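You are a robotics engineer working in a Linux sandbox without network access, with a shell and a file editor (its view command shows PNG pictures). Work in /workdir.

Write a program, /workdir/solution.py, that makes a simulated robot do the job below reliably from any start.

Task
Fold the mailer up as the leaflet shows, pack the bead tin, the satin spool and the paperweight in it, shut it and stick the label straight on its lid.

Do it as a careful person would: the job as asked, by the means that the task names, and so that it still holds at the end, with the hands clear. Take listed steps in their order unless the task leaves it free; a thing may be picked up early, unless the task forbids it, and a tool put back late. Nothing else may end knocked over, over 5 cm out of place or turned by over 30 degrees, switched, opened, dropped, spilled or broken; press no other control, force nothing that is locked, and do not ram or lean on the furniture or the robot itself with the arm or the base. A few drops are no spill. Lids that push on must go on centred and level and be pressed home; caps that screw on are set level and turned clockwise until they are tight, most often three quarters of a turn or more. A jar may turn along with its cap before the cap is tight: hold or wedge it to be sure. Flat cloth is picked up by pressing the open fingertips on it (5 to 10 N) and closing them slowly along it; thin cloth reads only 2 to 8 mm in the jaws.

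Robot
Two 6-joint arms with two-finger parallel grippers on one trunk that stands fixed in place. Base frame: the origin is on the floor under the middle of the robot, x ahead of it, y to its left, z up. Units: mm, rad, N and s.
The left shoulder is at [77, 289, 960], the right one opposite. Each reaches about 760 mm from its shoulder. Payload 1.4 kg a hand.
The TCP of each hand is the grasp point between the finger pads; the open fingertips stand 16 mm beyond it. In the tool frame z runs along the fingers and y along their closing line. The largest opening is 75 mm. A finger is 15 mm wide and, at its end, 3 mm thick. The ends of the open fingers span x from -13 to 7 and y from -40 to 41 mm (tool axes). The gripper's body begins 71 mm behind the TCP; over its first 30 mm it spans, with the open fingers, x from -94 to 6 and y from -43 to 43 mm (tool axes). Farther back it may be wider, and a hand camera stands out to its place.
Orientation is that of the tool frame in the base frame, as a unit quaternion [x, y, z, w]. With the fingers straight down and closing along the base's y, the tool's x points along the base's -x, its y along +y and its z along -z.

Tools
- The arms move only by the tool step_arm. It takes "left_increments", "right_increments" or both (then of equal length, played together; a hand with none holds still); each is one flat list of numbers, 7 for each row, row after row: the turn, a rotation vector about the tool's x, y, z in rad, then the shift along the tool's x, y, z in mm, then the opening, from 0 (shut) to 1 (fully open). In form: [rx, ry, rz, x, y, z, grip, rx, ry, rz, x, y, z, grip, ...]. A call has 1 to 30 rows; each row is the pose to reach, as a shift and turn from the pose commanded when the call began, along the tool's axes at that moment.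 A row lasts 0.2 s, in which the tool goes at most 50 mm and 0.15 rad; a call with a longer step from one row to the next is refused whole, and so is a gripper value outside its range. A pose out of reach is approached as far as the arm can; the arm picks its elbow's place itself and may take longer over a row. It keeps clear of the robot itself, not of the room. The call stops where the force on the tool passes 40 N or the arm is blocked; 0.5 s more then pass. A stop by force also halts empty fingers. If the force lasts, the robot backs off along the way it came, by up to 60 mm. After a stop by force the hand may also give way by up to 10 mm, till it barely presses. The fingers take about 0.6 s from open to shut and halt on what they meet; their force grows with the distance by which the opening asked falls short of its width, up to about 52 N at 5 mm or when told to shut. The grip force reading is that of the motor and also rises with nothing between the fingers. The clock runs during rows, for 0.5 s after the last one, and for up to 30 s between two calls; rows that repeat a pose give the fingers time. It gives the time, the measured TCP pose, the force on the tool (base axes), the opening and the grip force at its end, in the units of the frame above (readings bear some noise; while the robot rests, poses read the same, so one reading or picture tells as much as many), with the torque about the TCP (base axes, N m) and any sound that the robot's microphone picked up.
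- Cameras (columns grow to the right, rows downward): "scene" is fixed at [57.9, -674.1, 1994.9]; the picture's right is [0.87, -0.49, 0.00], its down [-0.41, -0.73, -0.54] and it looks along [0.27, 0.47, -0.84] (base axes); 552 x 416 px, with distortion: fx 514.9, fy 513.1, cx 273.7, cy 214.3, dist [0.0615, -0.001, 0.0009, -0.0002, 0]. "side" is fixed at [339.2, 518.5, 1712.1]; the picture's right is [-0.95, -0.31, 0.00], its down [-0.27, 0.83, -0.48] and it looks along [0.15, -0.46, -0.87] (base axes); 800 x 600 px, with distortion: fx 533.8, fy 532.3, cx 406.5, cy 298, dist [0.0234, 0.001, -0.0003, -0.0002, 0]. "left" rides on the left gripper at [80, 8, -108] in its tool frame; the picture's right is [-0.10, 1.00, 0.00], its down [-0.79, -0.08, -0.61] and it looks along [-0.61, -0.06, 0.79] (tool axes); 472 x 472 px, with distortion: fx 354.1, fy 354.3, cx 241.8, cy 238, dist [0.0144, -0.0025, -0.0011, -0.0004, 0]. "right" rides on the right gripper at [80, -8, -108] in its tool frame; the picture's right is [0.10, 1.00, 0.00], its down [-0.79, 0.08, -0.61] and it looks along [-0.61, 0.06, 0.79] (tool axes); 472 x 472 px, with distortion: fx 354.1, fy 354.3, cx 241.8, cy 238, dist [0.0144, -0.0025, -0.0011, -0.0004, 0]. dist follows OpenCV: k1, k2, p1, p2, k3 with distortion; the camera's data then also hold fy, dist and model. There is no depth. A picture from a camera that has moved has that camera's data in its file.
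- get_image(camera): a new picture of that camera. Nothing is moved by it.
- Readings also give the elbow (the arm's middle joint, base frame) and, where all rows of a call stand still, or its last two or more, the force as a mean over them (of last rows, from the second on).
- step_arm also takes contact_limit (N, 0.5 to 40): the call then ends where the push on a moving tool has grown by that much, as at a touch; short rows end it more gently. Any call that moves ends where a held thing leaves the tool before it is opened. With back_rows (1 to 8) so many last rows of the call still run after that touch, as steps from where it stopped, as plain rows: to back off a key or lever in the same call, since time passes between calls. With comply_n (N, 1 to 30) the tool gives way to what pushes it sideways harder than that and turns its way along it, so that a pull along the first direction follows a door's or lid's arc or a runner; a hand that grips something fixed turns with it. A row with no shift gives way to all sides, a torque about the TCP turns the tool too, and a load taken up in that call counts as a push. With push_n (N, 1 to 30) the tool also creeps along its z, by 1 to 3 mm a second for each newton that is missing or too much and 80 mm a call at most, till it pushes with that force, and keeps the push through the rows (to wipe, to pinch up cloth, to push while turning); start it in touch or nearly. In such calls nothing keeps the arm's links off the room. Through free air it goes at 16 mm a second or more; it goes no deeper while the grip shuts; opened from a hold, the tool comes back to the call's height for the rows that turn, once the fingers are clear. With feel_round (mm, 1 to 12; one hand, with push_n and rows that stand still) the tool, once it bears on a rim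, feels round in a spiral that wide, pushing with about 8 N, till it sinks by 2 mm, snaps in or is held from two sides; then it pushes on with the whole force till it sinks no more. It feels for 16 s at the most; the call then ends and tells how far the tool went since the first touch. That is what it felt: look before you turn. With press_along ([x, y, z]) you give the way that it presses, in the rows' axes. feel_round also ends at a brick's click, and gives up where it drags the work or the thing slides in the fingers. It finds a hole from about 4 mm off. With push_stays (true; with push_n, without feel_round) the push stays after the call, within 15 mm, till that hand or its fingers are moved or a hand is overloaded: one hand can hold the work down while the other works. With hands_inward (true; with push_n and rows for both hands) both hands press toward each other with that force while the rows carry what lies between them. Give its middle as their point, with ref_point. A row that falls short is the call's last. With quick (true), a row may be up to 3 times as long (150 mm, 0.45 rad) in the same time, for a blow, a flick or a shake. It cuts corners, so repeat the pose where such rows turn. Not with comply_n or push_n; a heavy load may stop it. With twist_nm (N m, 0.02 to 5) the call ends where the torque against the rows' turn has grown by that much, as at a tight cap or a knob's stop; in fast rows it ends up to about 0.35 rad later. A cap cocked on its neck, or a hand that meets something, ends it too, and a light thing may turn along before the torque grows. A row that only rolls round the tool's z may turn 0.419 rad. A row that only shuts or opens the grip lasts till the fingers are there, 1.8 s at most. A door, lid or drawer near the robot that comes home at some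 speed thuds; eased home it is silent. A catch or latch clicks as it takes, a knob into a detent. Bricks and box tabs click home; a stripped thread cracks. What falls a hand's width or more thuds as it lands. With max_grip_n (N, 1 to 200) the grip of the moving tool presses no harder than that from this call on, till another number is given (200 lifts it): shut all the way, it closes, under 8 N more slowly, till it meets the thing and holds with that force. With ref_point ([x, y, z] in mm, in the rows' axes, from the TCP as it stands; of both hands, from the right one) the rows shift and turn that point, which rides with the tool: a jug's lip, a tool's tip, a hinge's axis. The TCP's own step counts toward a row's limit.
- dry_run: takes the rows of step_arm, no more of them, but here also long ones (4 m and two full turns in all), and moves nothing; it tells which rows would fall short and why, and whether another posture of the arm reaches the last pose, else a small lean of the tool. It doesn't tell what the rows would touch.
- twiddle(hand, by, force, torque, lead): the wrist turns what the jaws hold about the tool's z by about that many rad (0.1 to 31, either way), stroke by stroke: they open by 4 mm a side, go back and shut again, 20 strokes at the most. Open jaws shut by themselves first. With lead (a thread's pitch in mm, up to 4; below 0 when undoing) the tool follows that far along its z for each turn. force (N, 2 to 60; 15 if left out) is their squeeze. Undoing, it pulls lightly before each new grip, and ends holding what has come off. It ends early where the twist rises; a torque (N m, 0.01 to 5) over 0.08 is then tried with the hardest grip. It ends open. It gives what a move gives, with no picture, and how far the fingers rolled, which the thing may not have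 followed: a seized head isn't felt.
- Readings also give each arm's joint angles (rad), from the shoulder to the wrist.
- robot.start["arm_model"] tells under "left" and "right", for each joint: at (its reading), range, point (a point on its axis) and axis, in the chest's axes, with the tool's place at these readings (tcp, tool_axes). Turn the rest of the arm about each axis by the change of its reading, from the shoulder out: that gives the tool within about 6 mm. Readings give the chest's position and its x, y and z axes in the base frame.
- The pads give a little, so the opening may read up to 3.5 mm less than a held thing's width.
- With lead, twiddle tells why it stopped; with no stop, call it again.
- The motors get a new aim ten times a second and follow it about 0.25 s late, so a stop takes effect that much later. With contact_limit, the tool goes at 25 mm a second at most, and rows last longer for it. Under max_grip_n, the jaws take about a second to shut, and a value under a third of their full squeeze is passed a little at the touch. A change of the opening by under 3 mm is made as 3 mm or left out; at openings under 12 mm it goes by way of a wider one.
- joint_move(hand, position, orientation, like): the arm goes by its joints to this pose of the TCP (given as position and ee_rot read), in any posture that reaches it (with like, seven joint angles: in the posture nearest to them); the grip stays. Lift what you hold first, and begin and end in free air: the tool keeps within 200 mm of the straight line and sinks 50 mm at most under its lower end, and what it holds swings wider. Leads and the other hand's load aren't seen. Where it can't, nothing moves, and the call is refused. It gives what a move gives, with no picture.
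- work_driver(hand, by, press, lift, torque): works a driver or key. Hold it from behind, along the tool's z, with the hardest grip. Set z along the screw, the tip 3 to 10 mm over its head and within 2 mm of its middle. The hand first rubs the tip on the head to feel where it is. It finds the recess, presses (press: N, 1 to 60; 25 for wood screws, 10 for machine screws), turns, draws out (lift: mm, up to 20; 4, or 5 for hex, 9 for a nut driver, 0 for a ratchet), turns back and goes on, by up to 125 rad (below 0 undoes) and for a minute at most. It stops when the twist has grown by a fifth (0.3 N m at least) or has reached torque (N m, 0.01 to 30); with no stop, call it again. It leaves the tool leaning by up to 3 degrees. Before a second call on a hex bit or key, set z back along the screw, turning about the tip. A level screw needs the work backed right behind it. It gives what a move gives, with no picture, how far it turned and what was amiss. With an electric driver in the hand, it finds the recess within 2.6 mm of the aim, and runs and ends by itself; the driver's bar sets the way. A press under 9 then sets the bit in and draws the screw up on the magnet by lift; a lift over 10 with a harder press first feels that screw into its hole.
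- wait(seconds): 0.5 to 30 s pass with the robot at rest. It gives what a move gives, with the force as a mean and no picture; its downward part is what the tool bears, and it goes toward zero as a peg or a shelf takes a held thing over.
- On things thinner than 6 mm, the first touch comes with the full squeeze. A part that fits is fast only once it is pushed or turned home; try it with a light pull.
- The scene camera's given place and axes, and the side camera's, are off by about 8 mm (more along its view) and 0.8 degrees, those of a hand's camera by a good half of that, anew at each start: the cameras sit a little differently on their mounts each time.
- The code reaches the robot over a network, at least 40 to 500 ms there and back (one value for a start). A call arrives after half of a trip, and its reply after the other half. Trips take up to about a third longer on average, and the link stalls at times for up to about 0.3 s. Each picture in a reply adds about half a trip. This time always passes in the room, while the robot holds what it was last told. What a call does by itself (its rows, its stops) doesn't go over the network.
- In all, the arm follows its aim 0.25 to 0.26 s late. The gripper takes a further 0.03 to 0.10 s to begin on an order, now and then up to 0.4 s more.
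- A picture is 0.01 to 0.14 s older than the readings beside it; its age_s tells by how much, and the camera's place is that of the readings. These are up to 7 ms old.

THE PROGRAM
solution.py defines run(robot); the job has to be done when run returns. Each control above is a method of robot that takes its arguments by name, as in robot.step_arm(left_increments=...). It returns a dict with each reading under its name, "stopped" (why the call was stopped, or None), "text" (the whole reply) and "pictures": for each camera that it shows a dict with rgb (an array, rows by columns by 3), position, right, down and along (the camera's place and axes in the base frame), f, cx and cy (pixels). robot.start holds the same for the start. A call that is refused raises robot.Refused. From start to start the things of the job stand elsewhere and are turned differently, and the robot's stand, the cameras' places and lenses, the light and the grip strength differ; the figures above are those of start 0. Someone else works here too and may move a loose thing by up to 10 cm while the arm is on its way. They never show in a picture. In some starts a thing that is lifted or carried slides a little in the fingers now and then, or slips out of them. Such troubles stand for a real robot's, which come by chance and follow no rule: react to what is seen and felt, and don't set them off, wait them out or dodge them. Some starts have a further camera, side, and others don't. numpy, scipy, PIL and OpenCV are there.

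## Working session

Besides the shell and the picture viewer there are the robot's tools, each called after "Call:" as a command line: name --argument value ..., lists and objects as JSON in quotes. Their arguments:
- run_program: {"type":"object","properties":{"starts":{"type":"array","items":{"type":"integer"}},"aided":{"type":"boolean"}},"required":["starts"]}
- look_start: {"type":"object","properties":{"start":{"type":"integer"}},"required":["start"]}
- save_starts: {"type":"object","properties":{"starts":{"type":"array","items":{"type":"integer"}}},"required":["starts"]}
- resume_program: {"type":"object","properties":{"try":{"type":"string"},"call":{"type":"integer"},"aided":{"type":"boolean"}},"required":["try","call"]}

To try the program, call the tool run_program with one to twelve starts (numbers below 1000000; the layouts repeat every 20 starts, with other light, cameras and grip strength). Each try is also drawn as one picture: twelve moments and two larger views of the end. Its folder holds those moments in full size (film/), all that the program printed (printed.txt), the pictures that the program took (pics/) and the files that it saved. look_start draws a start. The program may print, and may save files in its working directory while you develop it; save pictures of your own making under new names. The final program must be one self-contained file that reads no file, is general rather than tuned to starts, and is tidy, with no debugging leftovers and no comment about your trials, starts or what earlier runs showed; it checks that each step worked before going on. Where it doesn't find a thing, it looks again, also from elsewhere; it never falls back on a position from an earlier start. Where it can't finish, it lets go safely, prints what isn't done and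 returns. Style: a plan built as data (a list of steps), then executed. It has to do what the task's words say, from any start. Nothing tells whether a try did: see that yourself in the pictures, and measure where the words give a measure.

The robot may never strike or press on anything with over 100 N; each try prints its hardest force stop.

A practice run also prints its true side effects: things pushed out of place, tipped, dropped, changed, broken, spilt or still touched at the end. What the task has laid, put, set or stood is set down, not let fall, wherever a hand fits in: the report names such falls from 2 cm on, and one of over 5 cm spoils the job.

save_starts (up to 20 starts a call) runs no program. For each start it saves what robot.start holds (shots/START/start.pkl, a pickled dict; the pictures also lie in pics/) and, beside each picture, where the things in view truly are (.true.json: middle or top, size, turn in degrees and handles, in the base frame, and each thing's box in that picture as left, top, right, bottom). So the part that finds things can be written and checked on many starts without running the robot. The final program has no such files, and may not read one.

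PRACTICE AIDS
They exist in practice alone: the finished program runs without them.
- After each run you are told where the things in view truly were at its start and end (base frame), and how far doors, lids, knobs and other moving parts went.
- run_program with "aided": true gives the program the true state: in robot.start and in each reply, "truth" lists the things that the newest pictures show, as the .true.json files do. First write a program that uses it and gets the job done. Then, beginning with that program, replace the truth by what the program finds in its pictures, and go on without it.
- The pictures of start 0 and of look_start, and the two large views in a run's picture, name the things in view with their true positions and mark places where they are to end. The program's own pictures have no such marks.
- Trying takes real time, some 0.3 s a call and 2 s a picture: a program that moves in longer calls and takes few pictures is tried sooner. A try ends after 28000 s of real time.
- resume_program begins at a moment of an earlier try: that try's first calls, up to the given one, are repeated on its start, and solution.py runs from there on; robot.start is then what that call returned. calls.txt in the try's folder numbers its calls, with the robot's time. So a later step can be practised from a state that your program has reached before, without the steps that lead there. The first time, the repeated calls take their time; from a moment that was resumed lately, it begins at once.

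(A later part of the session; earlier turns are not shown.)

```bash
cd /workdir && wc -l src/*.py && cat src/60_fold.py
```

```text
   107 src/10_geom.py
    91 src/15_cam.py
   288 src/20_arm.py
    99 src/30_blank.py
   136 src/32_model.py
    90 src/34_find.py
   134 src/36_see.py
    22 src/40_job.py
   208 src/45_look.py
   176 src/50_moves.py
   110 src/55_shift.py
   421 src/60_fold.py
    66 src/70_pack.py
    76 src/75_lid.py
    70 src/78_label.py
   122 src/80_plan.py
    12 src/90_run.py
  2228 total

    # ------------------------------------------------------------ ways to fold

    def follow(self, arm, keys, step=4.0):
        """Play a stroke; the other hand, if it pins the mailer, braces against it."""
        rows = {arm: arm.line(*[stop for key in keys for stop in (key.opening, key.press, key.pose)], step=step)}
        if self.down:
            holder = self.other(arm)
            rows[holder], pose = [], holder.goal
            for q, _, wrench in rows[arm]:
                brace = self.bracing(pose, self.down, Key(Pose(arm.true_chain(q)[0]), 0, Press(wrench[:3])))
                rows[holder].append((holder.aim, holder.grip, brace.wrench(pose)))
        try:
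            self.play(rows)
        except Slipped:
            self.follow(arm, keys[-1:] * 3)

    def pin(self, arm, key, down):
        """Hold the mailer down with the fingertips."""
        self.travel(arm, key.backed(45).pose, key.opening)
        self.move(arm, key.backed(8).pose, step=10)
        if key.pinch:
            self.move(arm, key.pose, key.pose, 0.0, *[key.pose] * 4, step=4)
            if arm.opening < 1:
                raise Failed("the fingers have missed the card")
        self.move(arm, key.pose, Press(-down * Z), key.pose, key.pose, step=3)
        self.holder, self.down = arm.name, down

    def unpin(self, arm, key):
        if key.pinch:
            self.move(arm, Press(), arm.goal, arm.goal, key.opening, *[arm.goal] * 3)
        self.move(arm, Press(), arm.goal, arm.goal.shifted(6 * Z), arm.goal.shifted(-45 * arm.goal.R[:, 2]), step=8)
        self.holder, self.down = None, 0

    def catch_key(self, name, along, length, R, angle, out=0.0, up=0.0, squeeze=0.0, down=0.0, lift=0.0):
        """The outer fingertip of the open hand against a panel's far edge. R is given in the crease's frame."""
        crease, opening = self.crease(name, along), 24.0
        corner = vec(-6 * np.sign(R[2, 0]) * min(1, 7 * abs(R[2, 0])), opening / 2 * np.sign(R[0, 1]), 0)
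        radial = vec(cosd(angle), 0, sind(angle))
        edge = length * radial + vec(out, 0, up - CARD / 2 + 2.7 * abs(R[2, 1]))
        force = lift * np.cross(radial, Y) - squeeze * radial - down * Z
        return Key(crease * Pose(edge - R @ corner, R), opening, Press(crease.R @ force, corner), {name: angle})

    def touch_keys(self, name, spot, Rs, opening, finger, angles, moment=0.0, about=None):
        """For each of these turns of the hand, the Key with a fingertip (0: both) at a spot of a panel, where it touches
        the face or its rim, and presses so as to turn the crease named by about. A moment below 0 is one on the inner face."""
        poses = panel_poses(self.box, {**self.angles, **angles})
        panel, crease = poses[name], poses[PANELS[about or name][0]] * CREASES[about or name]
        way = np.copysign(1, moment)
        panel = panel * Pose((0, 0, CARD * (way < 0)), np.diag([1, 1, way]))
        points, directions = np.hstack([finger_edges(opening, side) for side in ((finger,) if finger else (-1, 1))])
        face = COVER if name == "lid" and self.angles["tuck"] < 20 else PANELS[name][3]
        tip, outline, each = vec(0, opening / 2 * finger, 0), Slab(Pose(), face, -99, 99), np.arange(len(Rs))
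        local = vec(*spot, 0) + (points - tip) @ Rs.swapaxes(1, 2) @ panel.R
        beyond = local[..., :2] @ outline.normals.T - outline.offsets
        heights = np.where(beyond.max(axis=2) <= 0, local[..., 2], -1000)
        first, near = heights.argmax(axis=1), heights > heights.max(axis=1, keepdims=True) - 0.3
        places, at = panel((*spot, 0)) - np.outer(heights[each, first], panel.R[:, 2]) - Rs @ tip, near @ points / near.sum(axis=1)[:, None]
        places[:, 2] = np.maximum(places[:, 2], TABLE - (Rs[:, 2] @ points.T).min(axis=1))
        rims = np.cross(Z, outline.normals[beyond[each, first].argmax(axis=1)] @ np.eye(2, 3)) @ panel.R.T
        across = unit(np.cross(rims, (Rs @ directions[first, :, None])[..., 0]))
        normals = np.where(points[first, 2:] < 0, across * np.sign(across @ panel.R[:, 2:]), panel.R[:, 2])
        levers = way * np.cross(places + (Rs @ at[..., None])[..., 0] - crease.p, crease.R[:, 1])
        slants = np.degrees(np.arccos(np.clip((normals * unit(levers)).sum(axis=1), -1, 1)))
        ways = unit(normals + 0.22 * unit(levers))
        forces = ways * abs(moment) / np.maximum((ways * levers).sum(axis=1), 0.4 * np.linalg.norm(levers, axis=1))[:, None]
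        return [Key(Pose(p, R), opening, Press(f, a), angles, slant) for p, R, f, a, slant in zip(places, Rs, forces, at, slants)]

    def best_turns(self, arm, stages, touching, finger, other_rows, depth):
        """From Keys for each stage of a stroke, choose one a stage: with room, square to the panel, and turning little."""
        totals, paths, last = None, None, None
        for keys in stages:
            keys = [key for key in keys if key.slant < 58 and key.press.at[2] > -depth and key.pose((0, 0, -85))[2] > TABLE + 25]
            rows, joints = self.key_rows(arm, keys) if keys else ([], np.zeros(0))
            fit = np.nonzero(joints > 0.08)[0]
            if not len(fit):
                return np.inf, None
            keys, rows = [keys[i] for i in fit], [rows[i] for i in fit]
            room = np.min([120 * joints[fit], *self.room(arm, rows, keys[0].angles, touching, other_rows, finger).values()], axis=0)
            costs = np.maximum(0, 22 - room) ** 2 / 12 + [max(0, key.slant - 15) ** 2 / 90 + (key.press.at[2] / 12) ** 2 for key in keys]
            q = np.array([row[0] for row in rows])
            if paths is None:
                totals, paths = costs, [[key] for key in keys]
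            else:
                change = (((q[:, None] - last)[..., 3:] / 0.3) ** 2).sum(axis=2)
                both = totals + change + 0.1 * change ** 2
                totals, paths = costs + both.min(axis=1), [paths[i] + [key] for i, key in zip(both.argmin(axis=1), keys)]
            last = q
        return totals.min() / len(stages), paths[totals.argmin()]

    def push_keys(self, arm, name, spot, about, peak, grip, bends, touching, other_rows):
        """A stroke that folds a crease up to the peak and lets it spring back: (cost, keys). Panels between bend under load."""
        start = self.angles[about]
        moment = strength(about) * (1 if peak > start else -0.4)

        def keys_at(Rs, a, load):
            angles = {about: a, **bends(a, load)}
            return self.touch_keys(name, spot, Rs, *grip, angles, float(load) * moment, about)

        radius = CREASES[about].inv()((*spot, 0))[0]
        angles = self.to_and_fro(start, peak, max(7, np.degrees(8 / radius)))
        marks = np.linspace(min(angles)[0], max(angles)[0], 3 + int(abs(peak - start) / (20 if "back ear" in name else 28)))
        loads = np.interp(marks, *np.transpose(sorted(angles[:np.argmax([load for _, load in angles]) + 1])))
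        cost, path = self.best_turns(arm, [keys_at(self.box.R @ HANDS, *state) for state in zip(marks, loads)], touching, grip[1], other_rows, 15 if "ear" in name else 32)
        if path is None:
            return cost, None
        joints = arm.posture([key.pose for key in path])[0].T
        keys = [keys_at(arm.true_chain(vec(*[np.interp(a, marks, q) for q in joints]))[1][None], a, load)[0] for a, load in angles]
        keys[[a for a, _ in angles].index(peak)].peak = True
        keys = [keys[0].backed(18 if "ear" in name else 30), *keys, keys[-1].backed(30)]
        return cost + max(0, 8 - self.rate(arm, keys, touching)[0]) ** 2 / 12, keys

    def push(self, places, about, peak, pin_spots, grips=((0, 0),), bends=lambda a, load: {}, also=(), dwell=0, down=14.0):
        """Fold a crease by pushing at one of these (arm, panel, spot), while the other hand pins the mailer."""
        tried = [(*self.push_keys(arm, name, spot, about, peak, grip, bends, [name, *also], []), arm, name, spot, grip)
                 for arm, name, spot in places for grip in grips]
        best = (np.inf,)
        for cost, keys, arm, name, spot, grip in sorted(tried, key=lambda t: t[0])[:6]:
            if cost + 2 < best[0]:
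                holder = self.other(arm)
                score, pin = self.best_pin(holder, pin_spots, down, keys)
                if pin and score < 8:
                    cost, keys = self.push_keys(arm, name, spot, about, peak, grip, bends, [name, *also], self.key_rows(holder, [pin])[0])
                    score, pin = self.best_pin(holder, pin_spots, down, keys) if keys else (-np.inf, None)
                best = min(best, (cost + max(0, 16 - score) ** 2 / 20, arm, keys, pin, name, grip, score), key=lambda b: b[0])
        LOG('  push', about, round(peak), [round(t[0], 1) for t in tried], best[0], best[4:], best[0] < 99 and (best[1].name, self.rate(best[1], best[2], [best[4], *also]), 'slant', [round(k.slant) for k in best[2][2::3]]))
        return best[0], lambda: self.perform(*best[1:4], down, dwell)

    def stroke(self, options, touching, spots, down=14.0, at_peak=None):
        """Of these (arm, keys), play the one that leaves most room, while the other hand pins the mailer at one of the spots."""
        rated = sorted(((*self.rate(arm, keys, touching), i) for i, (arm, keys) in enumerate(options)), key=lambda r: -min(r[0], 16) + 0.01 * r[2])
        best = (-np.inf,)
        for room, what, i in rated[:5]:
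            if min(room, 16) > best[0] + 2 and room > -20:
                arm, keys = options[i]
                score, pin = self.best_pin(self.other(arm), spots, down, keys)
                best = max(best, (min(room, score, 16), i, pin, room, what), key=lambda b: b[0])
        LOG('  stroke', touching, best[:2], best[3:], [(round(r[0]), r[1], r[2]) for r in rated[:6]])
        return 16 - best[0] + min(0, best[0]) ** 2 / 3, lambda: self.perform(*options[best[1]], best[2], down, at_peak=at_peak)

    def enter(self, arm, keys):
        """Begin a stroke. If it begins by catching an edge, do that till the edge stays on the fingertip. Tells which Key is next."""
        held = [i + 1 for i, key in enumerate(keys) if key.holds]
        for farther in (0, 0, 0.8, 0.8, 1.6):
            self.travel(arm, keys[0].pose, keys[0].opening)
            if not held:
                return 1
            landing = [key.shifted(farther * (keys[3].pose.p - keys[4].pose.p)) for key in keys[1:4]]
            self.follow(arm, landing + keys[4:held[0]]); show(self,'caught',arm)
            if np.linalg.norm(arm.pose.p - arm.goal.p) < 14 or np.linalg.norm(arm.felt) > 2.6:
                return held[0]
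            self.move(arm, arm.goal.shifted(20 * Z), Press(), arm.goal.shifted(25 * Z), step=8)
        raise Failed("the card's edge keeps slipping off the finger")

    def track(self, arm, keys):
        """Play a stroke a little at a time, waiting for the card, and aim off by what the fingertips miss. Tells how far off."""
        off, part = np.zeros(3), []
        for i, key in enumerate(keys):
            part.append(key)
            if key.loose or len(part) < 2 and not (key.firm or key.peak):
                continue
            for _ in range(4):
                self.follow(arm, [step.aimed(off) for step in part]); (i // 2 % PARTS == 0 or key.peak or _) and show(self,str([round(v) for k,v in (key.angles or {}).items()][:2]),arm)
                miss, way = key.pose.p - arm.pose.p, unit(key.press.force)
                there = np.linalg.norm(miss) < 3.5 if key.firm else miss @ way < (2.5 if key.peak else 6)
                blocked = (arm.felt - key.press.force) @ way > 9
                if blocked and not (there or key.firm) and i > 0.7 * len(keys):
                    return off
                if not (blocked or there and key.peak):
                    off = off + 0.7 * miss
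                    across = off - off @ way * way
                    off = np.clip(off @ way, -15, 40) * way + across / max(1, np.linalg.norm(across) / 14)
                if there or blocked:
                    break
                part = [key, key]
            if (np.linalg.norm(miss) if key.firm else miss @ way) > 12 and not key.peak:
                raise Failed("the card does not give way")
            part = []
        return off

    def perform(self, arm, keys, pin, down, dwell=0, at_peak=None):
        """Pin the mailer, play a stroke with a pause at its peak, and take both hands away."""
        holder, top = self.other(arm), [key.peak for key in keys].index(True) + 1
        self.stirred |= set(keys[top - 1].angles)
        self.pin(holder, pin, down); show(self,'pin',holder)
        off = self.track(arm, keys[self.enter(arm, keys):top])
        if dwell:
            self.read(self.robot.wait(seconds=dwell))
        rest = [key.aimed(off * 0.5 ** (i + 1)) for i, key in enumerate(keys[top:])]
        if at_peak:
            at_peak(arm)
        self.follow(arm, rest, step=7); show(self,'off')
        self.angles.update({name: a if at_peak else max(self.angles[name], rest_after(a) + min(8, dwell / 2)) for name, a in keys[top - 1].angles.items()})
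        self.leave(arm)
        self.unpin(holder, pin)
        self.leave(holder)

    def to_and_fro(self, start, peak, short=8.0):
        """Angles up from a little short of where a crease rests and back to short of where it will, with the share of its full load."""
        if peak < start:
            out = [(a, np.clip((a - start) / (peak - start), 0, 1)) for a in np.linspace(start + short, peak, 6)]
            return out + out[-2:0:-1]
        rest = max(start, rest_after(peak))
        up = np.linspace(start - short if start else 0, peak, 2 + int((peak - start) / 11))
        back = np.linspace(peak, rest - short, 3 + int((peak - rest) / 14))[1:]
        return [(a, np.clip((a - start) / max(10, peak_for(start) - start), 0, 1)) for a in up] + [(a, max(0, (a - rest) / (peak - rest))) for a in back]

    def lift_keys(self, key, squeezes, lift):
        """Catch a flat panel's far edge with a fingertip, and lift it seven degrees for each of these squeezes."""
        keys = [key(0, 5, 30), key(0, 5, 5), key(0, 5), key(0, 5, 0, 0, 4), key(0, 0, 0, 11, 4), key(0, 0, 0, 11, 4)]
        for i, squeeze in enumerate(squeezes):
            keys.append(key(7 * i, 0, 0, squeeze, 0, lift * min(1, i / 2)))
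            keys[-1].holds = i == 3
        return keys

    def around(self, keys, away):
        """A stroke with its way in from above and its way out."""
        return [keys[0].shifted(away + 30 * Z), keys[0].shifted(away), *keys, keys[-1].shifted(away), keys[-1].shifted(away + 30 * Z)]

    def astride(self, name, spot, R, angles, opening=0.0, force=(0, 0, 0)):
        """The Key with the pads either side of a panel's spot. R is given in the flat blank's frame."""
        panel = panel_poses(self.box, {**self.angles, **angles})[name]
        return Key(panel * Pose(vec(*spot, CARD / 2) - R @ PAD, R), opening, Press(panel.R @ force, PAD), angles)

    def ear_keys(self, ear, tilt):
        """Catch a flat ear's edge so that it takes a set, get the outer finger under it, and lift it to a tilt."""
        (x, y), crease, start, keys = np.sign(PANELS[ear][1]), self.crease(ear), self.angles[ear], []
        if start < 10:
            start, key = 8, partial(self.catch_key, ear, 11 * x * y, 50.4, turn(Y, 10) @ hand(-90 * y))
            keys = self.lift_keys(key, (9, 8, 7.2, 6.5, 5.7), strength(ear) / 50.4) + [key(a, 0, 0, 2) for a in (22, 16, 10)] + [key(10), key(10, 7)]
        for t in np.linspace(0, 1, 6):
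            a, R = start - 8 + t * (tilt + 8 - start), turn(Y, 10 + t * (80 - tilt)) @ hand(-90 * y)
            spot = CREASES[ear]((47 - 12 * t, (11 - 18 * t) * x * y, 0))[:2]
            keys += self.touch_keys(ear, spot, (crease.R @ R)[None], 24, np.sign(R[0, 1]), {ear: a}, min(1, 2 * t) * strength(ear))
            if len(keys) == 1:
                keys = self.around(keys, 4 * crease.R[:, 0])[:3]
        return keys

    def scoop_keys(self, ear, tilt, roll, peak):
        """Slide the outer finger in under a lifted back ear, and lift the back wall with it."""
        y, axis, low = np.sign(PANELS[ear][1][1]), self.crease("back wall"), self.angles["back wall"]
        keys = self.ear_keys(ear, tilt) if low < 8 else []
        R = self.crease(ear).R @ turn(Y, 90 - tilt) @ hand(-90 * y)
        place, corner = self.box((98, y * (EAR_Y + 4), 2.7 * cosd(tilt))), vec(0, -12 * np.sign(R[2, 1]), 0)
        keys += [Key(Pose(place - R @ corner, R), 24, Press(-push * y * self.box.R[:, 1], corner), {ear: tilt}) for push in (2, 4)]
        for a, load in self.to_and_fro(0, peak)[1:]:
            raised, rolled = hinge(axis.p, -axis.R[:, 1], a), turn(-axis.R[:, 1], roll * a) @ R
            force = load * strength("back wall") / 40 * raised.R @ self.box.R @ vec(0, -0.8 * y, 1)
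            keys.append(Key(Pose(raised(place) - rolled @ corner, rolled), 24, Press(force, corner), {"back wall": a, ear: tilt}))
            keys[-1].peak = a == peak
        return keys + [keys[-1].backed(50)]

    def handle_keys(self, ear, tilt, spins, peak):
        """Pinch a lifted front ear, raise the front wall by it, and leave the ear flat again."""
        y, low, keys, gone = np.sign(PANELS[ear][1][1]), self.angles["front wall"], self.ear_keys(ear, tilt), 0

        def pinch(a, e, spin, load=0.0, opening=0.0):
            R = CREASES[ear].R @ turn(Y, 90) @ hand(-90 * y) @ turn(Y, -spin)
            force = turn(X, -y * e) @ Z * load * strength("front wall") / 41
            return self.astride(ear, (-95, y * 112), R, {"front wall": a, ear: e}, opening, force)

        near = pinch(low, tilt, spins[0], opening=14)
        keys += [near.shifted(near.pose.R[:, 1] * 5 * np.sign(near.pose.R[2, 1]))] + [pinch(low, tilt, spins[0])] * 4
        for a, load in self.to_and_fro(low, peak, -4)[1:]:
            gone = max(gone, (a - low) / (peak - low))
            keys.append(pinch(a, tilt - (tilt + 12) * gone ** 1.5, np.interp(gone, (0, 1), spins), load))
            keys[-1].peak = a == peak
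        free = pinch(a, 0, spins[1], opening=20)
        return keys + [pinch(a, 0, spins[1]), free, free, free.backed(45)]

    def start_wall(self, end):
        """Raise a flat wall part way by one of its ears."""
        ears, x = [f"{arm.name} {end} ear" for arm in self.arms], 1 if end == "back" else -1
        if end == "back":
            strokes = [partial(self.scoop_keys, tilt=tilt, roll=roll, peak=76) for tilt in (38, 32, 45) for roll in (0.6, 0.52, 0.45)]
        else:
            strokes = [partial(self.handle_keys, tilt=tilt, spins=spins, peak=100) for tilt in (48, 58) for spins in product((20, 0), (45, 60, 75, 30))]
        return self.stroke([(arm, stroke(ear)) for stroke in strokes for arm, ear in zip(self.arms, ears)], ears + [end + " wall"],
                           [(x * u, v) for u in (35, 22, 10, -10) for v in (-70, -45, -20, 0, 20, 45, 70)], 16)

    def flap_spots(self):
        return [(x, s * y) for x in (-15, 15) for y in (40, 130, 160, 185) for s in (-1, 1)]

    def wall_stroke(self, end):
        """How far to fold a wall and how long to hold it there. Folded ears would meet the floor beyond the upright."""
        return ({"front": 97, "back": 93}[end], 0) if max(self.angles[f"{side} {end} ear"] for side in SIDES) > 45 else ({"front": 152, "back": 170}[end], 13)

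    def raise_front(self):
        (peak, dwell), places = self.wall_stroke("front"), [(arm, "front wall", (-101, y)) for arm in self.arms for y in (-28, 28)]
        return self.push(places, "front wall", peak, self.flap_spots(), ((24, 1), (24, -1)), dwell=dwell, down=20)

    def lift_back(self):
        """Push at the tuck flap, as long as the lid hangs over the back wall."""
        places = [(arm, "lid", (x, arm.side * 55)) for arm in self.arms for x in (238, 250)]
        return self.push(places, "back wall", 122, self.flap_spots(), bends=lambda a, load: {"lid": self.angles["lid"] + 8 * load}, also=["tuck"])

    def raise_back(self):
        """Push at the lid's root. The lid comes to lie on the front wall, which bends it back."""
        def bends(a, load):
            root, front = HALF_X + WALL * cosd(a), self.angles["front wall"]
            over = np.degrees(np.arctan2(WALL * (sind(front) - sind(a)) + 3, -HALF_X - WALL * cosd(front) - root)) % 360
            return {"lid": min(self.angles["lid"], over - a) if a > 120 else self.angles["lid"]}

        peak, dwell = self.wall_stroke("back")
        places = [(arm, "lid", (x, arm.side * y)) for arm in self.arms for x, y in ((130, 62), (142, 62), (130, 40))]
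        return self.push(places, "back wall", peak, self.flap_spots(), bends=bends, also=["left lid wing", "right lid wing"], dwell=dwell, down=18)

    def fold_ear(self, ear, peak=150):
        """Push an ear at its foot, so as not to tip its wall. Its top, with more room, will do once the other ear props the wall."""
        (x, y), dwell = np.sign(PANELS[ear][1]), 0 if peak < 150 else 4 if self.angles[ear] < 60 else 25
        propped = max(self.angles[side + " back ear"] for side in SIDES) > 70
        spots = [(93, 127), (90, 126)] if peak < 150 and propped else [(67, 127)]
        return self.push([(arm, ear, (x * u, y * v)) for arm in self.arms for u, v in spots], ear, peak, self.flap_spots(), dwell=dwell, down=12)

    def flap_angles(self, side, outer, rolled):
        return {side + " outer wall": outer, side + " wall top": rolled / 2, side + " inner wall": rolled / 2}

    def crease_keys(self, side, along):
        """Fold a side flap up by its far edge, or from under it if it has a set. Under a light squeeze it is the outer of
        the two close creases that gives; were it the inner one, the tabs would not reach their slots."""
        def key(a, out=0.0, up=0.0, *forces):
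            R = turn(Y, np.interp(a, (10, 40), (17, 25 if drop else 17))) @ hand(-90 * SIDES[side])
            return self.catch_key(side + " wall top", along, np.interp(a, (0, 35), (68, 70.5)), R, a, out - drop / 3, up - drop, *forces)

        start, lift = self.rolled(side), strength(side + " wall top") / 68
        drop = 7 * (start >= 6)
        if drop:
            keys = [key(start, 9).backed(35), key(start, 9), key(start, 9), key(start, 0, 0, 3)]
            keys += [key(a, 0, 0, np.interp(a, (55, 84), (3.2, 1.5)), 0, lift * min(1, (a - start) / 25)) for a in np.linspace(start, 84, 12)]
        else:
            keys = self.lift_keys(key, (9, 8, 7, 6, 5, 4.3, 3.9, 3.6, 3.2, 2.9, 2.5, 2.2, 2), lift)
        for step in keys[:-1]:
            step.loose = True
        keys[-1].peak = True
        return keys + [key(60), key(40, 6), key(40, 6).backed(45)]

    def start_side(self, side):
        return self.stroke([(getattr(self, side), self.crease_keys(side, along)) for along in (0, -12, 12)], [side + " inner wall"], self.flap_spots(), 16)

    def roll_keys(self, side, x, pitch):
        """Push a side flap up and over with the inner finger, and bring it down towards the outer one. A flap that has been
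        rolled before and has sprung up again is stood upright by the outer finger."""
        def turned(lean, a):
            return crease.R @ turn(Y, lean) @ hand(-90 * s) @ turn(Y, np.interp(a, (5, 70), (0, -pitch)))

        s, inner, outer = SIDES[side], side + " inner wall", side + " outer wall"
        low, bent, crease = self.angles[outer], self.rolled(side), self.crease(outer)
        again, finger, keys = bent > 75, -np.sign((crease.R.T @ turned(0, 0))[0, 1]), []
        if again:
            for a in np.linspace(low - 7, 91, 3 + int((91 - low) / 9)):
                R, load = turned(np.interp(a, (45, 91), (40, 24)), 91), max(a - low, 1) / (91 - low)
                keys += self.touch_keys(outer, (x, s * 136), R[None], 72, -finger, self.flap_angles(side, a, bent), load * strength(outer))
            states, reaches = [(91, b, b > bent) for b in np.arange(172, bent - 14, -8)[::-1]], ((195, 236, 263), (196, 208, 194))
        else:
            states = [(low, bent - 10, 0), (low, bent, 0), (low, bent + 10, 0.5)] + [(a, bent + 22, 1) for a in np.linspace(low + 2, 91, 3 + int((91 - low) / 9))]
            states, reaches = states + [(91, b, 1) for b in np.arange(172, bent + 26, -8)[::-1]], ((40, 70, 140, 185, 215, 270), (207, 198, 198, 207, 207, 192))
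        for a, b, load in states:
            lean = np.interp(a + b, (45, 120, 195, 245), (34, 20, 18, 0))
            R, spot = turned(lean, a), (np.interp(a, (5, 70), (x / 2, x)), s * np.interp(a + b, *reaches))
            key, = self.touch_keys(inner, spot, R[None], 0, finger, self.flap_angles(side, a, b), load * strength(outer), outer if a < 91 else inner)
            tip, reach = key.pose.p, (0.5 - crease.inv()(key.pose.p)[0]) / cosd(lean)
            key.opening = np.interp(a + b, (70, 140), (14, 60)) if a < 91 else min(72, reach + np.interp(b, (80, 100), (15, 0)))
            key.press.at[1] += key.opening / 2 * finger
            key.pose.p = tip - R @ vec(0, key.opening / 2 * finger, 0)
            if a == 91:
                key.press.force = key.press.force * Z - 2.3 * crease.R[:, 0]
            keys.append(key)
        keys[-1].peak = True
        free = Key(keys[-1].pose.shifted(3 * crease.R[:, 0]), 26, angles=keys[-1].angles)
        return [keys[0].backed(35), keys[0].backed(15)] + keys + [free, free.shifted(45 * Z - 25 * free.pose.R[:, 2])]

    def nibble(self, arm):
        """Pinch a rolled side till its tabs are over their slots, ease off, and rock it till they click in."""
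        clicks = self.clicks
        for _ in range(3):
            self.press_on(arm, 0.0, Press(), *[arm.goal] * 6, max_grip_n=200); show(self, 'pinch', arm)
            self.press_on(arm, 0.0, *[arm.goal] * 4, max_grip_n=4); LOG('  eased', arm.squeeze)
            if arm.squeeze < 13 and arm.opening < 11:
                break
            self.press_on(arm, 14.0, *[arm.goal] * 5, max_grip_n=200)
        for force, grip in ((0, 4), (4, 4), (4, 4), (7, 4), (7, 4), (11, 8), (14, 11)):
            if self.clicks < clicks + 2 and 6 < arm.opening < 11 and arm.pose.p[2] > TABLE + 12:
                at = Pose(arm.pose.p, arm.goal.R)
                self.press_on(arm, Press(-force * Z), *[at * hinge(PAD, Y, a) for a in (6, -6, 6, -6, 0)], swing=3, max_grip_n=grip); show(self, 'rock', arm)
        self.press_on(arm, Press(), *[Pose(arm.pose.p, arm.goal.R)] * 2)
        self.press_on(arm, max(14, arm.opening + 4), *[arm.goal] * 5, max_grip_n=200)
        if self.clicks > clicks:
            self.done.add(arm.name + " tabs")

    def side_stroke(self, side, strokes):
        self.done -= {side + " tabs", side + " seated"}
        return self.stroke([(getattr(self, side), strokes(side, x, pitch)) for x in (-18, -26, -10) for pitch in (20, 26, 32)],
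                           [f"{side} {name}" for name in ("inner wall", "wall top", "outer wall", "front ear", "back ear")], "front wall", 8, self.nibble)

    def roll_side(self, side):
        return self.side_stroke(side, self.roll_keys)

    def pinch_keys(self, side, x, pitch):
        """Come down astride a side that is rolled, but whose tabs are not in."""
        R = self.box.R @ turn(Z, 90 * SIDES[side]) @ hand(-90 * SIDES[side]) @ turn(Y, -pitch)
        key = Key(Pose(self.box((x, SIDES[side] * 84, 30)), R), 30, angles=self.flap_angles(side, 90, 180))
        keys = [key.backed(60), key.backed(40), key.backed(20), key, key.backed(0), key.backed(60)]
        key.peak = True
        return keys

    def pinch_side(self, side):
        return self.side_stroke(side, self.pinch_keys)

    def seat(self, side):
        """Press on a rolled side, so that its tabs go all the way into their slots."""
        def press():
            at = self.reach(arm, key); show(self, 'seat', arm)
            self.move(arm, *[stop for force in (6, 12, 18, 18) for stop in (Press(-force * Z), *[at.pose] * 5)]); show(self, 'seated', arm)
            self.unpin(arm, at); show(self, 'off')
            self.leave(arm)
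            self.done.add(side + " seated")

        keys = [(arm, Key(self.box * Pose((x, SIDES[side] * 82, WALL + CARD + 1), hand(yaw) @ turn(X, lean)), 0), abs(lean) / 5 + abs(x) / 10)
                for arm in self.arms for x in (0, -15, -28) for yaw in (-90, -70, 70, 90) for lean in (-12, 0, 12)]
        cost, arm, key = self.best_key(keys, [f"{side} {name}" for name in ("wall top", "inner wall", "outer wall", "front ear", "back ear")])
        return cost, press
```

```bash
cd /workdir && cat src/50_moves.py src/80_plan.py src/90_run.py
```

```text
    # ------------------------------------------------------------ moving about

    def other(self, arm):
        return self.right if arm is self.left else self.left

    def room(self, arm, rows, angles=None, touching=(), other_rows=None, finger=0, slack=6):
        """For each thing, the room round an arm in each of these rows. The fingers, or one, may meet the touching panels."""
        centres, radii = balls = arm_balls(arm, rows)
        free = hand_balls(arm.side)[:FINGER_BALLS, 4] * finger >= 0
        room = {name: (thing.distance(centres) - radii)[:, FINGER_BALLS * (name in touching):].min(axis=1) for name, thing in self.things.items()}
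        room["table"] = (centres[..., 2] - radii - TABLE)[:, FINGER_BALLS:].min(axis=1)
        tips = centres[:, :6]
        room["table's edge"] = np.where(tips[..., 2] < TABLE + 20, self.edge.inv()(tips)[..., 0], 1000).min(axis=1)
        for name, pose in panel_poses(self.box, {**self.angles, **(angles or {})}).items():
            behind = 50 * (name.replace("lid wing", "back ear") in set(touching) - {name})     # an ear is pushed past its wing
            gaps = Slab(pose, PANELS[name][3], -behind, CARD).distance(centres) - radii
            gaps[:, :FINGER_BALLS] += slack + 1000 * free * (name in touching)
            room[name] = gaps.min(axis=1)
        sent = arm_balls(arm, rows, sent=True)
        room["stand"] = (PLINTH.distance(sent[0]) - radii).min(axis=1)
        room["trunk"] = (TRUNK.distance(sent[0]) - radii)[:, :-10].min(axis=1)
        if other_rows != []:
            other = self.other(arm)
            other_rows = other_rows or [(other.aim, other.grip, other.wrench)]
            theirs, theirs_sent = arm_balls(other, other_rows), arm_balls(other, other_rows, sent=True)
            room["other arm"] = np.min([gap(balls, theirs), gap(sent, theirs) + 4, gap(balls, theirs_sent) + 4, gap(sent, theirs_sent) + 4], axis=0)
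        return room

    def clearance(self, arm, rows, **options):
        """The least room round an arm along these rows, and what it is to."""
        return min((gaps.min(), name) for name, gaps in self.room(arm, rows, **options).items())

    def lack(self, arm, stops, opening):
        """How much room a way through these joint readings lacks. It should have that of its ends, and more away from them."""
        rows = arm.sweep_joints(*stops, opening=opening, pace=0.028)
        tips, lacks = arm.chain(np.array([row[0] for row in rows]))[0], {}
        away = [0.1 * np.linalg.norm(tips - tips[end], axis=1) for end in (0, -1)]
        for name, gaps in self.room(arm, rows).items():
            lacks[name] = np.maximum(0, np.minimum(np.minimum(gaps[0] + away[0], gaps[-1] + away[1]), 18) - gaps)
        worst = max(lacks, key=lambda name: lacks[name].max())
        return lacks[worst].max() + 0.02 * np.sum(list(lacks.values())), worst

    def travel(self, arm, pose, opening=None, must=False):
        """Take a hand through free air to a pose: by the first plain way that leaves room, or else by one mended at random."""
        def aside(p, back, up, *level):
            return p.shifted(vec(*level or (0, 0), up) - back * p.R[:, 2])

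        here, rng, shifts = arm.goal, np.random.default_rng(0), [(0, 60), (70, 0), (50, 80), (0, 150)]
        shifts += list(rng.uniform((0, 0, -70, -90), (80, 110, 60, 90), (14, 4)))
        q, joints = arm.posture([pose] + [aside(p, *shift) for p in (here, pose) for shift in shifts])
        if joints[0] < 0.04:
            q[0] = arm.nearest(pose, q[0])
        goal, (outs, ins) = q[0], np.split(np.where(joints[1:, None] > 0.05, q[1:], np.repeat([arm.aim, q[0]], len(shifts), axis=0)), 2)
        ways = [(arm.aim, goal)] + [way for out, back in zip(outs, ins) for way in ((out, goal), (arm.aim, back), (out, back))]
        best = (np.inf,)
        for i in range(220):
            if i < len(ways):
                way = np.linspace(*ways[i], 3)
            else:
                way = best[2] + rng.normal(0, rng.choice((0.05, 0.12, 0.3)), (3, 6)) * vec(0.6, 0.6, 0.6, 1, 1, 1.5) * (rng.random((3, 1)) < 0.6)
                way = np.clip(way, *(arm.limits + (0.08, -0.08)).T)
            best = min(best, (*self.lack(arm, [*way, goal], opening), way), key=lambda b: b[0])
            if best[0] < 2.5 + i / 60:
                break
        if best[0] > 2.5: LOG('   travel', arm.name, round(best[0]), best[1], i)
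        if best[0] > 14 and not must:
            raise Failed(f"the {arm.name} hand finds no way past the {best[1]}")
        self.play({arm: arm.sweep_joints(*best[2], goal, opening=opening)})

    def leave(self, arm):
        self.travel(arm, self.rest_pose(arm), OPENING, must=True)

    def make_way(self, arm):
        """Take the other hand aside, unless it is at work."""
        if self.resting(self.other(arm)):
            self.play({self.other(arm): self.aside(self.other(arm), 470)})

    def let_go(self):
        """After a mishap: stop pressing, open the fingers a little, draw the hands back and take them away."""
        self.stirred.add("floor")
        for way in (lambda arm: -arm.pose.R[:, 2], lambda arm: Z, lambda arm: unit(Z + arm.side * Y), lambda arm: arm.side * Y):
            for arm in sorted(self.arms, key=lambda arm: arm.name == self.holder):
                try:
                    if arm.pose.p[2] < TABLE + 240 and not self.resting(arm):
                        arm.load, here = 0.0, arm.pose
                        self.press_on(arm, Press(), here, arm.opening + 14, *[here] * 3, max_grip_n=200)
                        self.move(arm, here.shifted(45 * way(arm)), step=8)
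                    with suppress(self.robot.Refused):
                        self.regain(arm)
                    if not self.resting(arm):
                        self.leave(arm)
                except (Failed, self.robot.Refused) as trouble:
                    print(f"drawing back: {trouble}"); LOG('!!  back', trouble)
        self.holder, self.down = None, 0

    def crease(self, name, along=0.0):
        """A crease's frame as it stands now, moved along the crease."""
        return panel_poses(self.box, self.angles)[PANELS[name][0]] * CREASES[name] * Pose((0, along, 0))

    def key_rows(self, arm, keys):
        """Rows for a list of Keys, and the least room that the joints have in them."""
        q, room = arm.posture([key.pose for key in keys])
        at, force, torque = np.swapaxes([(key.pose.R @ key.press.at, key.press.force, key.press.torque) for key in keys], 0, 1)
        return list(zip(q, [key.opening / OPENING for key in keys], np.c_[force, np.cross(at, force) + torque])), room

    def rate(self, arm, keys, touching):
        """How much room a stroke leaves, and to what."""
        rows, joints = self.key_rows(arm, keys)
        if joints.min() < 0.04:
            return -100.0, "reach"
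        return min([(joints.min() * 150, "joints")] + [self.clearance(arm, [row], angles=key.angles, touching=touching, other_rows=[])
                                                       for row, key in zip(rows, keys)])

    def pins(self, spots, down, work):
        """Keys in which fingertips bear on one of these spots, each with how near the work comes to shifting it."""
        leans = [(0, 0)] + [(lean, towards) for lean in (18, 36) for towards in range(0, 360, 45)]
        hands = [(hand(yaw, *lean), 0) for yaw in range(-120, 121, 30) for lean in leans]
        hands += [(hand(yaw) @ turn(Y, lean), opening) for yaw in range(-135, 136, 15) for lean in (-30, -15, 0, 15, 30, 42) for opening in PINS]
        keys = [Key(Pose((x, y, CARD + 6 * abs(R[2, 0]) + 2.7 * abs(R[2, 1])), R), opening) for x, y in spots for R, opening in hands]
        tips = np.array([key.pose(np.outer((-0.5, 0.5), Y) * key.opening) for key in keys])
        on_card = np.min([Slab(Pose(), PANELS[name][3], -99, 99).distance(tips) for name in self.lying(work)], axis=0).max(axis=1) < -7
        places, forces = np.array([key.pose(key.press.at) for key in work]), np.array([key.press.force for key in work])
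        strain = np.abs(np.cross(places - self.box(tips.mean(axis=1))[:, None], forces)[..., 2]).max(axis=1)
        strain /= down * np.array([20 + key.opening / 2 for key in keys])
        for wall in (name for name in PANELS if PANELS[name][0] == "floor"):
            edge = self.crease(wall)
            lifting = (np.cross(places - edge.p, forces) @ edge.R[:, 1]).max()
            strain = np.maximum(strain, lifting / (160 + 0.7 * down * np.maximum(0, -edge.inv()(self.box(tips))[..., 0]).mean(axis=1)))
        return [(Key(self.box * keys[i].pose, keys[i].opening), strain[i]) for i in np.nonzero(on_card & (strain < 1.15))[0]]

    def pinches(self, arm, name):
        """Keys in which a hand takes the standing front wall, or the lid by way of a flat wing, by its faces, as for pins."""
        if name == "lid":
            keys = [self.astride(name, (x, arm.side * 68), turn(Y, 90) @ hand(yaw) @ turn(Y, lean * arm.side * np.sign(yaw)), {}, 30)
                    for x in (190, 198) for yaw in (-90, 90) for lean in (38, 48, 58, 68)]
        else:
            upright = np.clip(86, self.angles[name], self.angles[name] + 4)
            keys = [self.astride(name, (-106, arm.side * y), turn(Y, -90) @ hand(yaw) @ turn(Y, lean), {name: upright}, 22)
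                    for y in (0, 18, 35, 50) for yaw in (-90, 90) for lean in (-30, -15, 0, 15, 30, 45)]
        for key in keys:
            key.pinch = True
        return [(key, 0.0) for key in keys]

    def lying(self, work):
        """The panels that stay flat on the table during a stroke."""
        poses = panel_poses(self.box, {**self.angles, **next(key for key in work if key.peak).angles})
        return [name for name, pose in poses.items() if pose(CORNERS[name])[:, 2].max() < TABLE + 5]

    def best_pin(self, arm, spots, down, work):
        """How well, and in what Key, a hand can best hold the mailer while the other works: at a spot, or by a named panel."""
        named = isinstance(spots, str)
        options = self.pinches(arm, spots) if named else self.pins(spots, down, work)
        if not options:
            return -np.inf, None
        rows, joints = self.key_rows(arm, [key.backed(up) for up in (0, 45) for key, _ in options])
        fit = np.nonzero(joints.reshape(2, -1).min(axis=0) > 0.1)[0]
        if not len(fit):
            return -np.inf, None
        keys, strain = zip(*[options[i] for i in fit])
        hardest = max(work, key=lambda key: np.linalg.norm(key.press.force[:2]))
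        rows = [(*rows[i][:2], self.bracing(key.pose, down, hardest).wrench(key.pose)) for i, key in zip(fit, keys)]
        work_rows, touching = self.key_rows(self.other(arm), work)[0], self.lying(work) + [spots, arm.name + " lid wing"][:named * (1 + (spots == "lid"))]
        rooms = [self.room(arm, rows, key.angles, touching, [] if i else work_rows[::2], slack=0) for i, key in enumerate(work[1::5] + [key for key in work if key.peak])]
        room = np.min([gaps for room in rooms for gaps in room.values()], axis=0)
        score = np.minimum(room, 16) + 0.05 * room - 6 * np.array(strain)
        score -= [10 * (1 + key.pose.R[2, 2]) + 0.08 * max(0, arm.side * (self.box.p[1] - key.pose.p[1])) for key in keys]
        best = score.argmax()
        P = self.box.inv() * keys[best].pose; LOG('   pin', arm.name, P.p, keys[best].opening, P.R[:, 0], P.R[:, 2], 'twist', round(strain[best], 2), min((round(g[best]), n) for r in rooms for n, g in r.items()))
        return score[best], keys[best]

    def bracing(self, pose, down, key):
        """What a pinning hand presses with, so as to take most of what the other hand pushes with."""
        push = key.press.force * vec(1, 1, 0)
        share = np.clip(1 - 0.35 * down / (np.linalg.norm(push) + 1e-6), 0.4, 1)
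        return Press(-down * Z - share * push, torque=-share * np.cross(key.pose(key.press.at) - pose.p, push) * Z)

    # ------------------------------------------------------------ working through the plan

    def near(self, place):
        if place is self.box:
            return True
        off = self.box.p - place.p
        return abs(off[0]) < 15 and abs(off[1]) < 45 and abs(wrap(self.box.yaw - place.yaw)) < 8

    def attempt(self, step):
        """Slide the mailer to the first of the step's places that leaves the hands room, and do the step."""
        here, options, first = self.box, [], self.tries[step.name] // 2
        for i in range(len(step.places)):
            place = step.places[(first + i) % len(step.places)]
            place = here if place is HERE else self.free_place(*place)
            self.box = here if self.near(place) else place
            if all(self.box is not option[3] for option in options):
                options.append((*step.way(self), place, self.box))
                LOG('  option', place and place.p[:2], place and round(place.yaw), round(options[-1][0], 1))
            self.box = here
            if options[-1][0] <= step.fair:
                break
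        cost, action, place, _ = min(options, key=lambda option: option[0])
        if not self.near(place):
            for _ in range(3):
                if self.near(place) or not self.shift(place):
                    break
            cost, action = step.way(self)
        if cost > 60:
            raise Failed("the hands have no room for it")
        action()

    def work(self, steps):
        """Do each step till it is seen to be done, having made good what it needs."""
        for step in steps:
            while not step.done(self, self.tries[step.name]):
                if self.tries[step.name] >= step.tries:
                    raise Unfinished(f"could not {step.name}")
                self.work(step.needs)
                LOG('##', step.name, self.tries[step.name], 'call', self.robot.n)
                try:
                    self.attempt(step)
                except (Failed, self.robot.Refused) as trouble:
                    print(f"{step.name}: {trouble}"); LOG('!! ', step.name, trouble)
                    self.let_go()
                self.tries[step.name] += 1
                if "set up" in self.done:
                    self.look()

    def rolled(self, side):
        return self.angles[side + " wall top"] + self.angles[side + " inner wall"]

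    def locked(self, side):
        return self.angles[side + " outer wall"] >= 82 and self.rolled(side) >= 165


# ---------------------------------------------------------------- the plan

HERE = None
# done(job, tries) tells whether the step has worked; way(job) gives how tight it is and the action. places are those
# (x, y, yaw) that the mailer may be slid to for it, fair is the tightness at which a place is taken without more ado.
Step = namedtuple("Step", "name done way places fair needs tries", defaults=([HERE], 12, (), 5))

ASKEW = [(370, 40, -25), (345, 40, -25), (400, 40, 0), (370, 40, 25)]
EARS = {"right back": [HERE, (390, 160, -10), (400, 120, 0), (375, 100, -18)], "left back": [HERE, (385, 20, 8), (400, 40, 20), (385, 20, -5), (400, 100, 28)],
        "right front": [HERE, (400, 120, 15), (385, 120, 0)], "left front": [HERE, (400, 40, 0), (385, 40, -12)]}
SQUARE = {"right": [(397, 200, -10), (408, 160, -10), (385, 200, 5), (410, 60, -15), (390, 0, 20), (372, -40, 20), (400, 120, 20)],
          "left": [(380, 60, -20), (385, 160, -10), (395, 0, -20), (380, -50, -24), (400, -100, 12), (405, -40, 18), (360, 100, -20)]}
NEAR = [(360, 40, 0), (380, 40, -12), (380, 40, 12)]
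PACKING = [(360, 70, -28), (345, 40, -35), (375, 40, -15)]
LABELLING = [(385, 100, -25), (385, 100, -40), (385, 100, 0), (385, 100, 20)]


def bent(panel, angle):
    """Card springs back, so a little less is asked for after each try."""
    return lambda job, tries: job.angles[panel] >= angle - 2 * tries


def noted(what):
    return lambda job, tries: what in job.done


def ear_steps(*sides):
    """A back ear takes two strokes: the hand is beside its wing in the first, and in front of it in the second."""
    strokes = {"back": [("start", 28, 88), ("fold in", 80, 150)], "front": [("fold in", 80, 150)]}
    return [Step(f"{verb} the {ear} ear", bent(ear + " ear", rest), partial(Job.fold_ear, ear=ear + " ear", peak=peak), EARS[ear], 11)
            for end in strokes for side in sides for ear in [f"{side} {end}"] for verb, rest, peak in strokes[end]]


def side_steps(side):
    places = SQUARE[side]
    start = Step(f"crease the {side} side", lambda job, tries: job.rolled(side) >= 25 - 2 * tries, partial(Job.start_side, side=side), [HERE, *places], 15)
    walls = [Step("square the back wall", bent("back wall", 86), Job.raise_back, [HERE, *places, *ASKEW], 20, tries=7),
             Step("square the front wall", bent("front wall", 86), Job.raise_front, [HERE, *places, *ASKEW], 14, tries=7)]
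    wing = Step(f"straighten the {side} wing", lambda job, tries: job.angles[side + " lid wing"] <= 10 + 3 * tries,
                partial(Job.straighten_wing, side=side), [HERE, *NEAR], 20)
    roll = Step(f"roll the {side} side", lambda job, tries: job.locked(side), partial(Job.roll_side, side=side), places, 10,
                [start, *ear_steps(side), wing, *walls])
    click = Step(f"lock the {side} tabs", lambda job, tries: job.locked(side) and (side + " tabs" in job.done or tries >= 3),
                 partial(Job.pinch_side, side=side), [HERE, *places], 14, [roll])
    return [roll, click, Step(f"seat the {side} tabs", lambda job, tries: job.locked(side) and side + " seated" in job.done,
                              partial(Job.seat, side=side), [HERE, *places], 14, [roll, click])]


WINGS = [Step(f"fold the {side} wing", bent(side + " lid wing", 88), partial(Job.fold_wing, side=side), NEAR, 20) for side in SIDES]
SWING = Step("swing the lid down", lambda job, tries: job.angles["lid"] >= 62, Job.shut, LABELLING, 14, WINGS)
PLAN = [Step("find the things", noted("set up"), Job.set_up, tries=3),
        Step("start the back wall", bent("back wall", 22), partial(Job.start_wall, end="back"), ASKEW),
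        Step("start the front wall", bent("front wall", 30), partial(Job.start_wall, end="front"), ASKEW),
        Step("lift the front wall", bent("front wall", 70), Job.raise_front, ASKEW),
        Step("lift the back wall", bent("back wall", 52), Job.lift_back, ASKEW),
        Step("raise the back wall", bent("back wall", 86), Job.raise_back, ASKEW),
        Step("raise the front wall", bent("front wall", 86), Job.raise_front, ASKEW),
        *ear_steps("right", "left"), *side_steps("right"), *side_steps("left"),
        *[Step(f"pack the {name}", noted(name), partial(Job.pack, name=name, y=y, layer=layer), PACKING, 20)
          for name, y, layer in (("paperweight", 33, 0), ("satin spool", -33, 0), ("bead tin", 33, 1))],
        Step("fold the tuck flap", bent("tuck", 74), Job.fold_tuck, NEAR, 30),
        *WINGS,
        SWING,
        Step("press the lid home", lambda job, tries: job.angles["lid"] >= 82 and "lid" in job.done, Job.press_lid, [HERE, *LABELLING], 14, [SWING]),
        Step("lay the label on the lid", lambda job, tries: job.labelled(), Job.lay_label, LABELLING, 24),
        Step("press the label on", noted("label pressed"), Job.press_label)]


def run(robot):
    job = Job(robot)
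    for i, step in enumerate(PLAN):
        try:
            job.work([step])
        except (Unfinished, Failed, robot.Refused) as trouble:
            job.let_go()
            print(f"Stopped: {trouble}. Not done: {'; '.join(step.name for step in PLAN[i:])}.")
            return
    print("The mailer is folded, packed, shut and labelled.")
```

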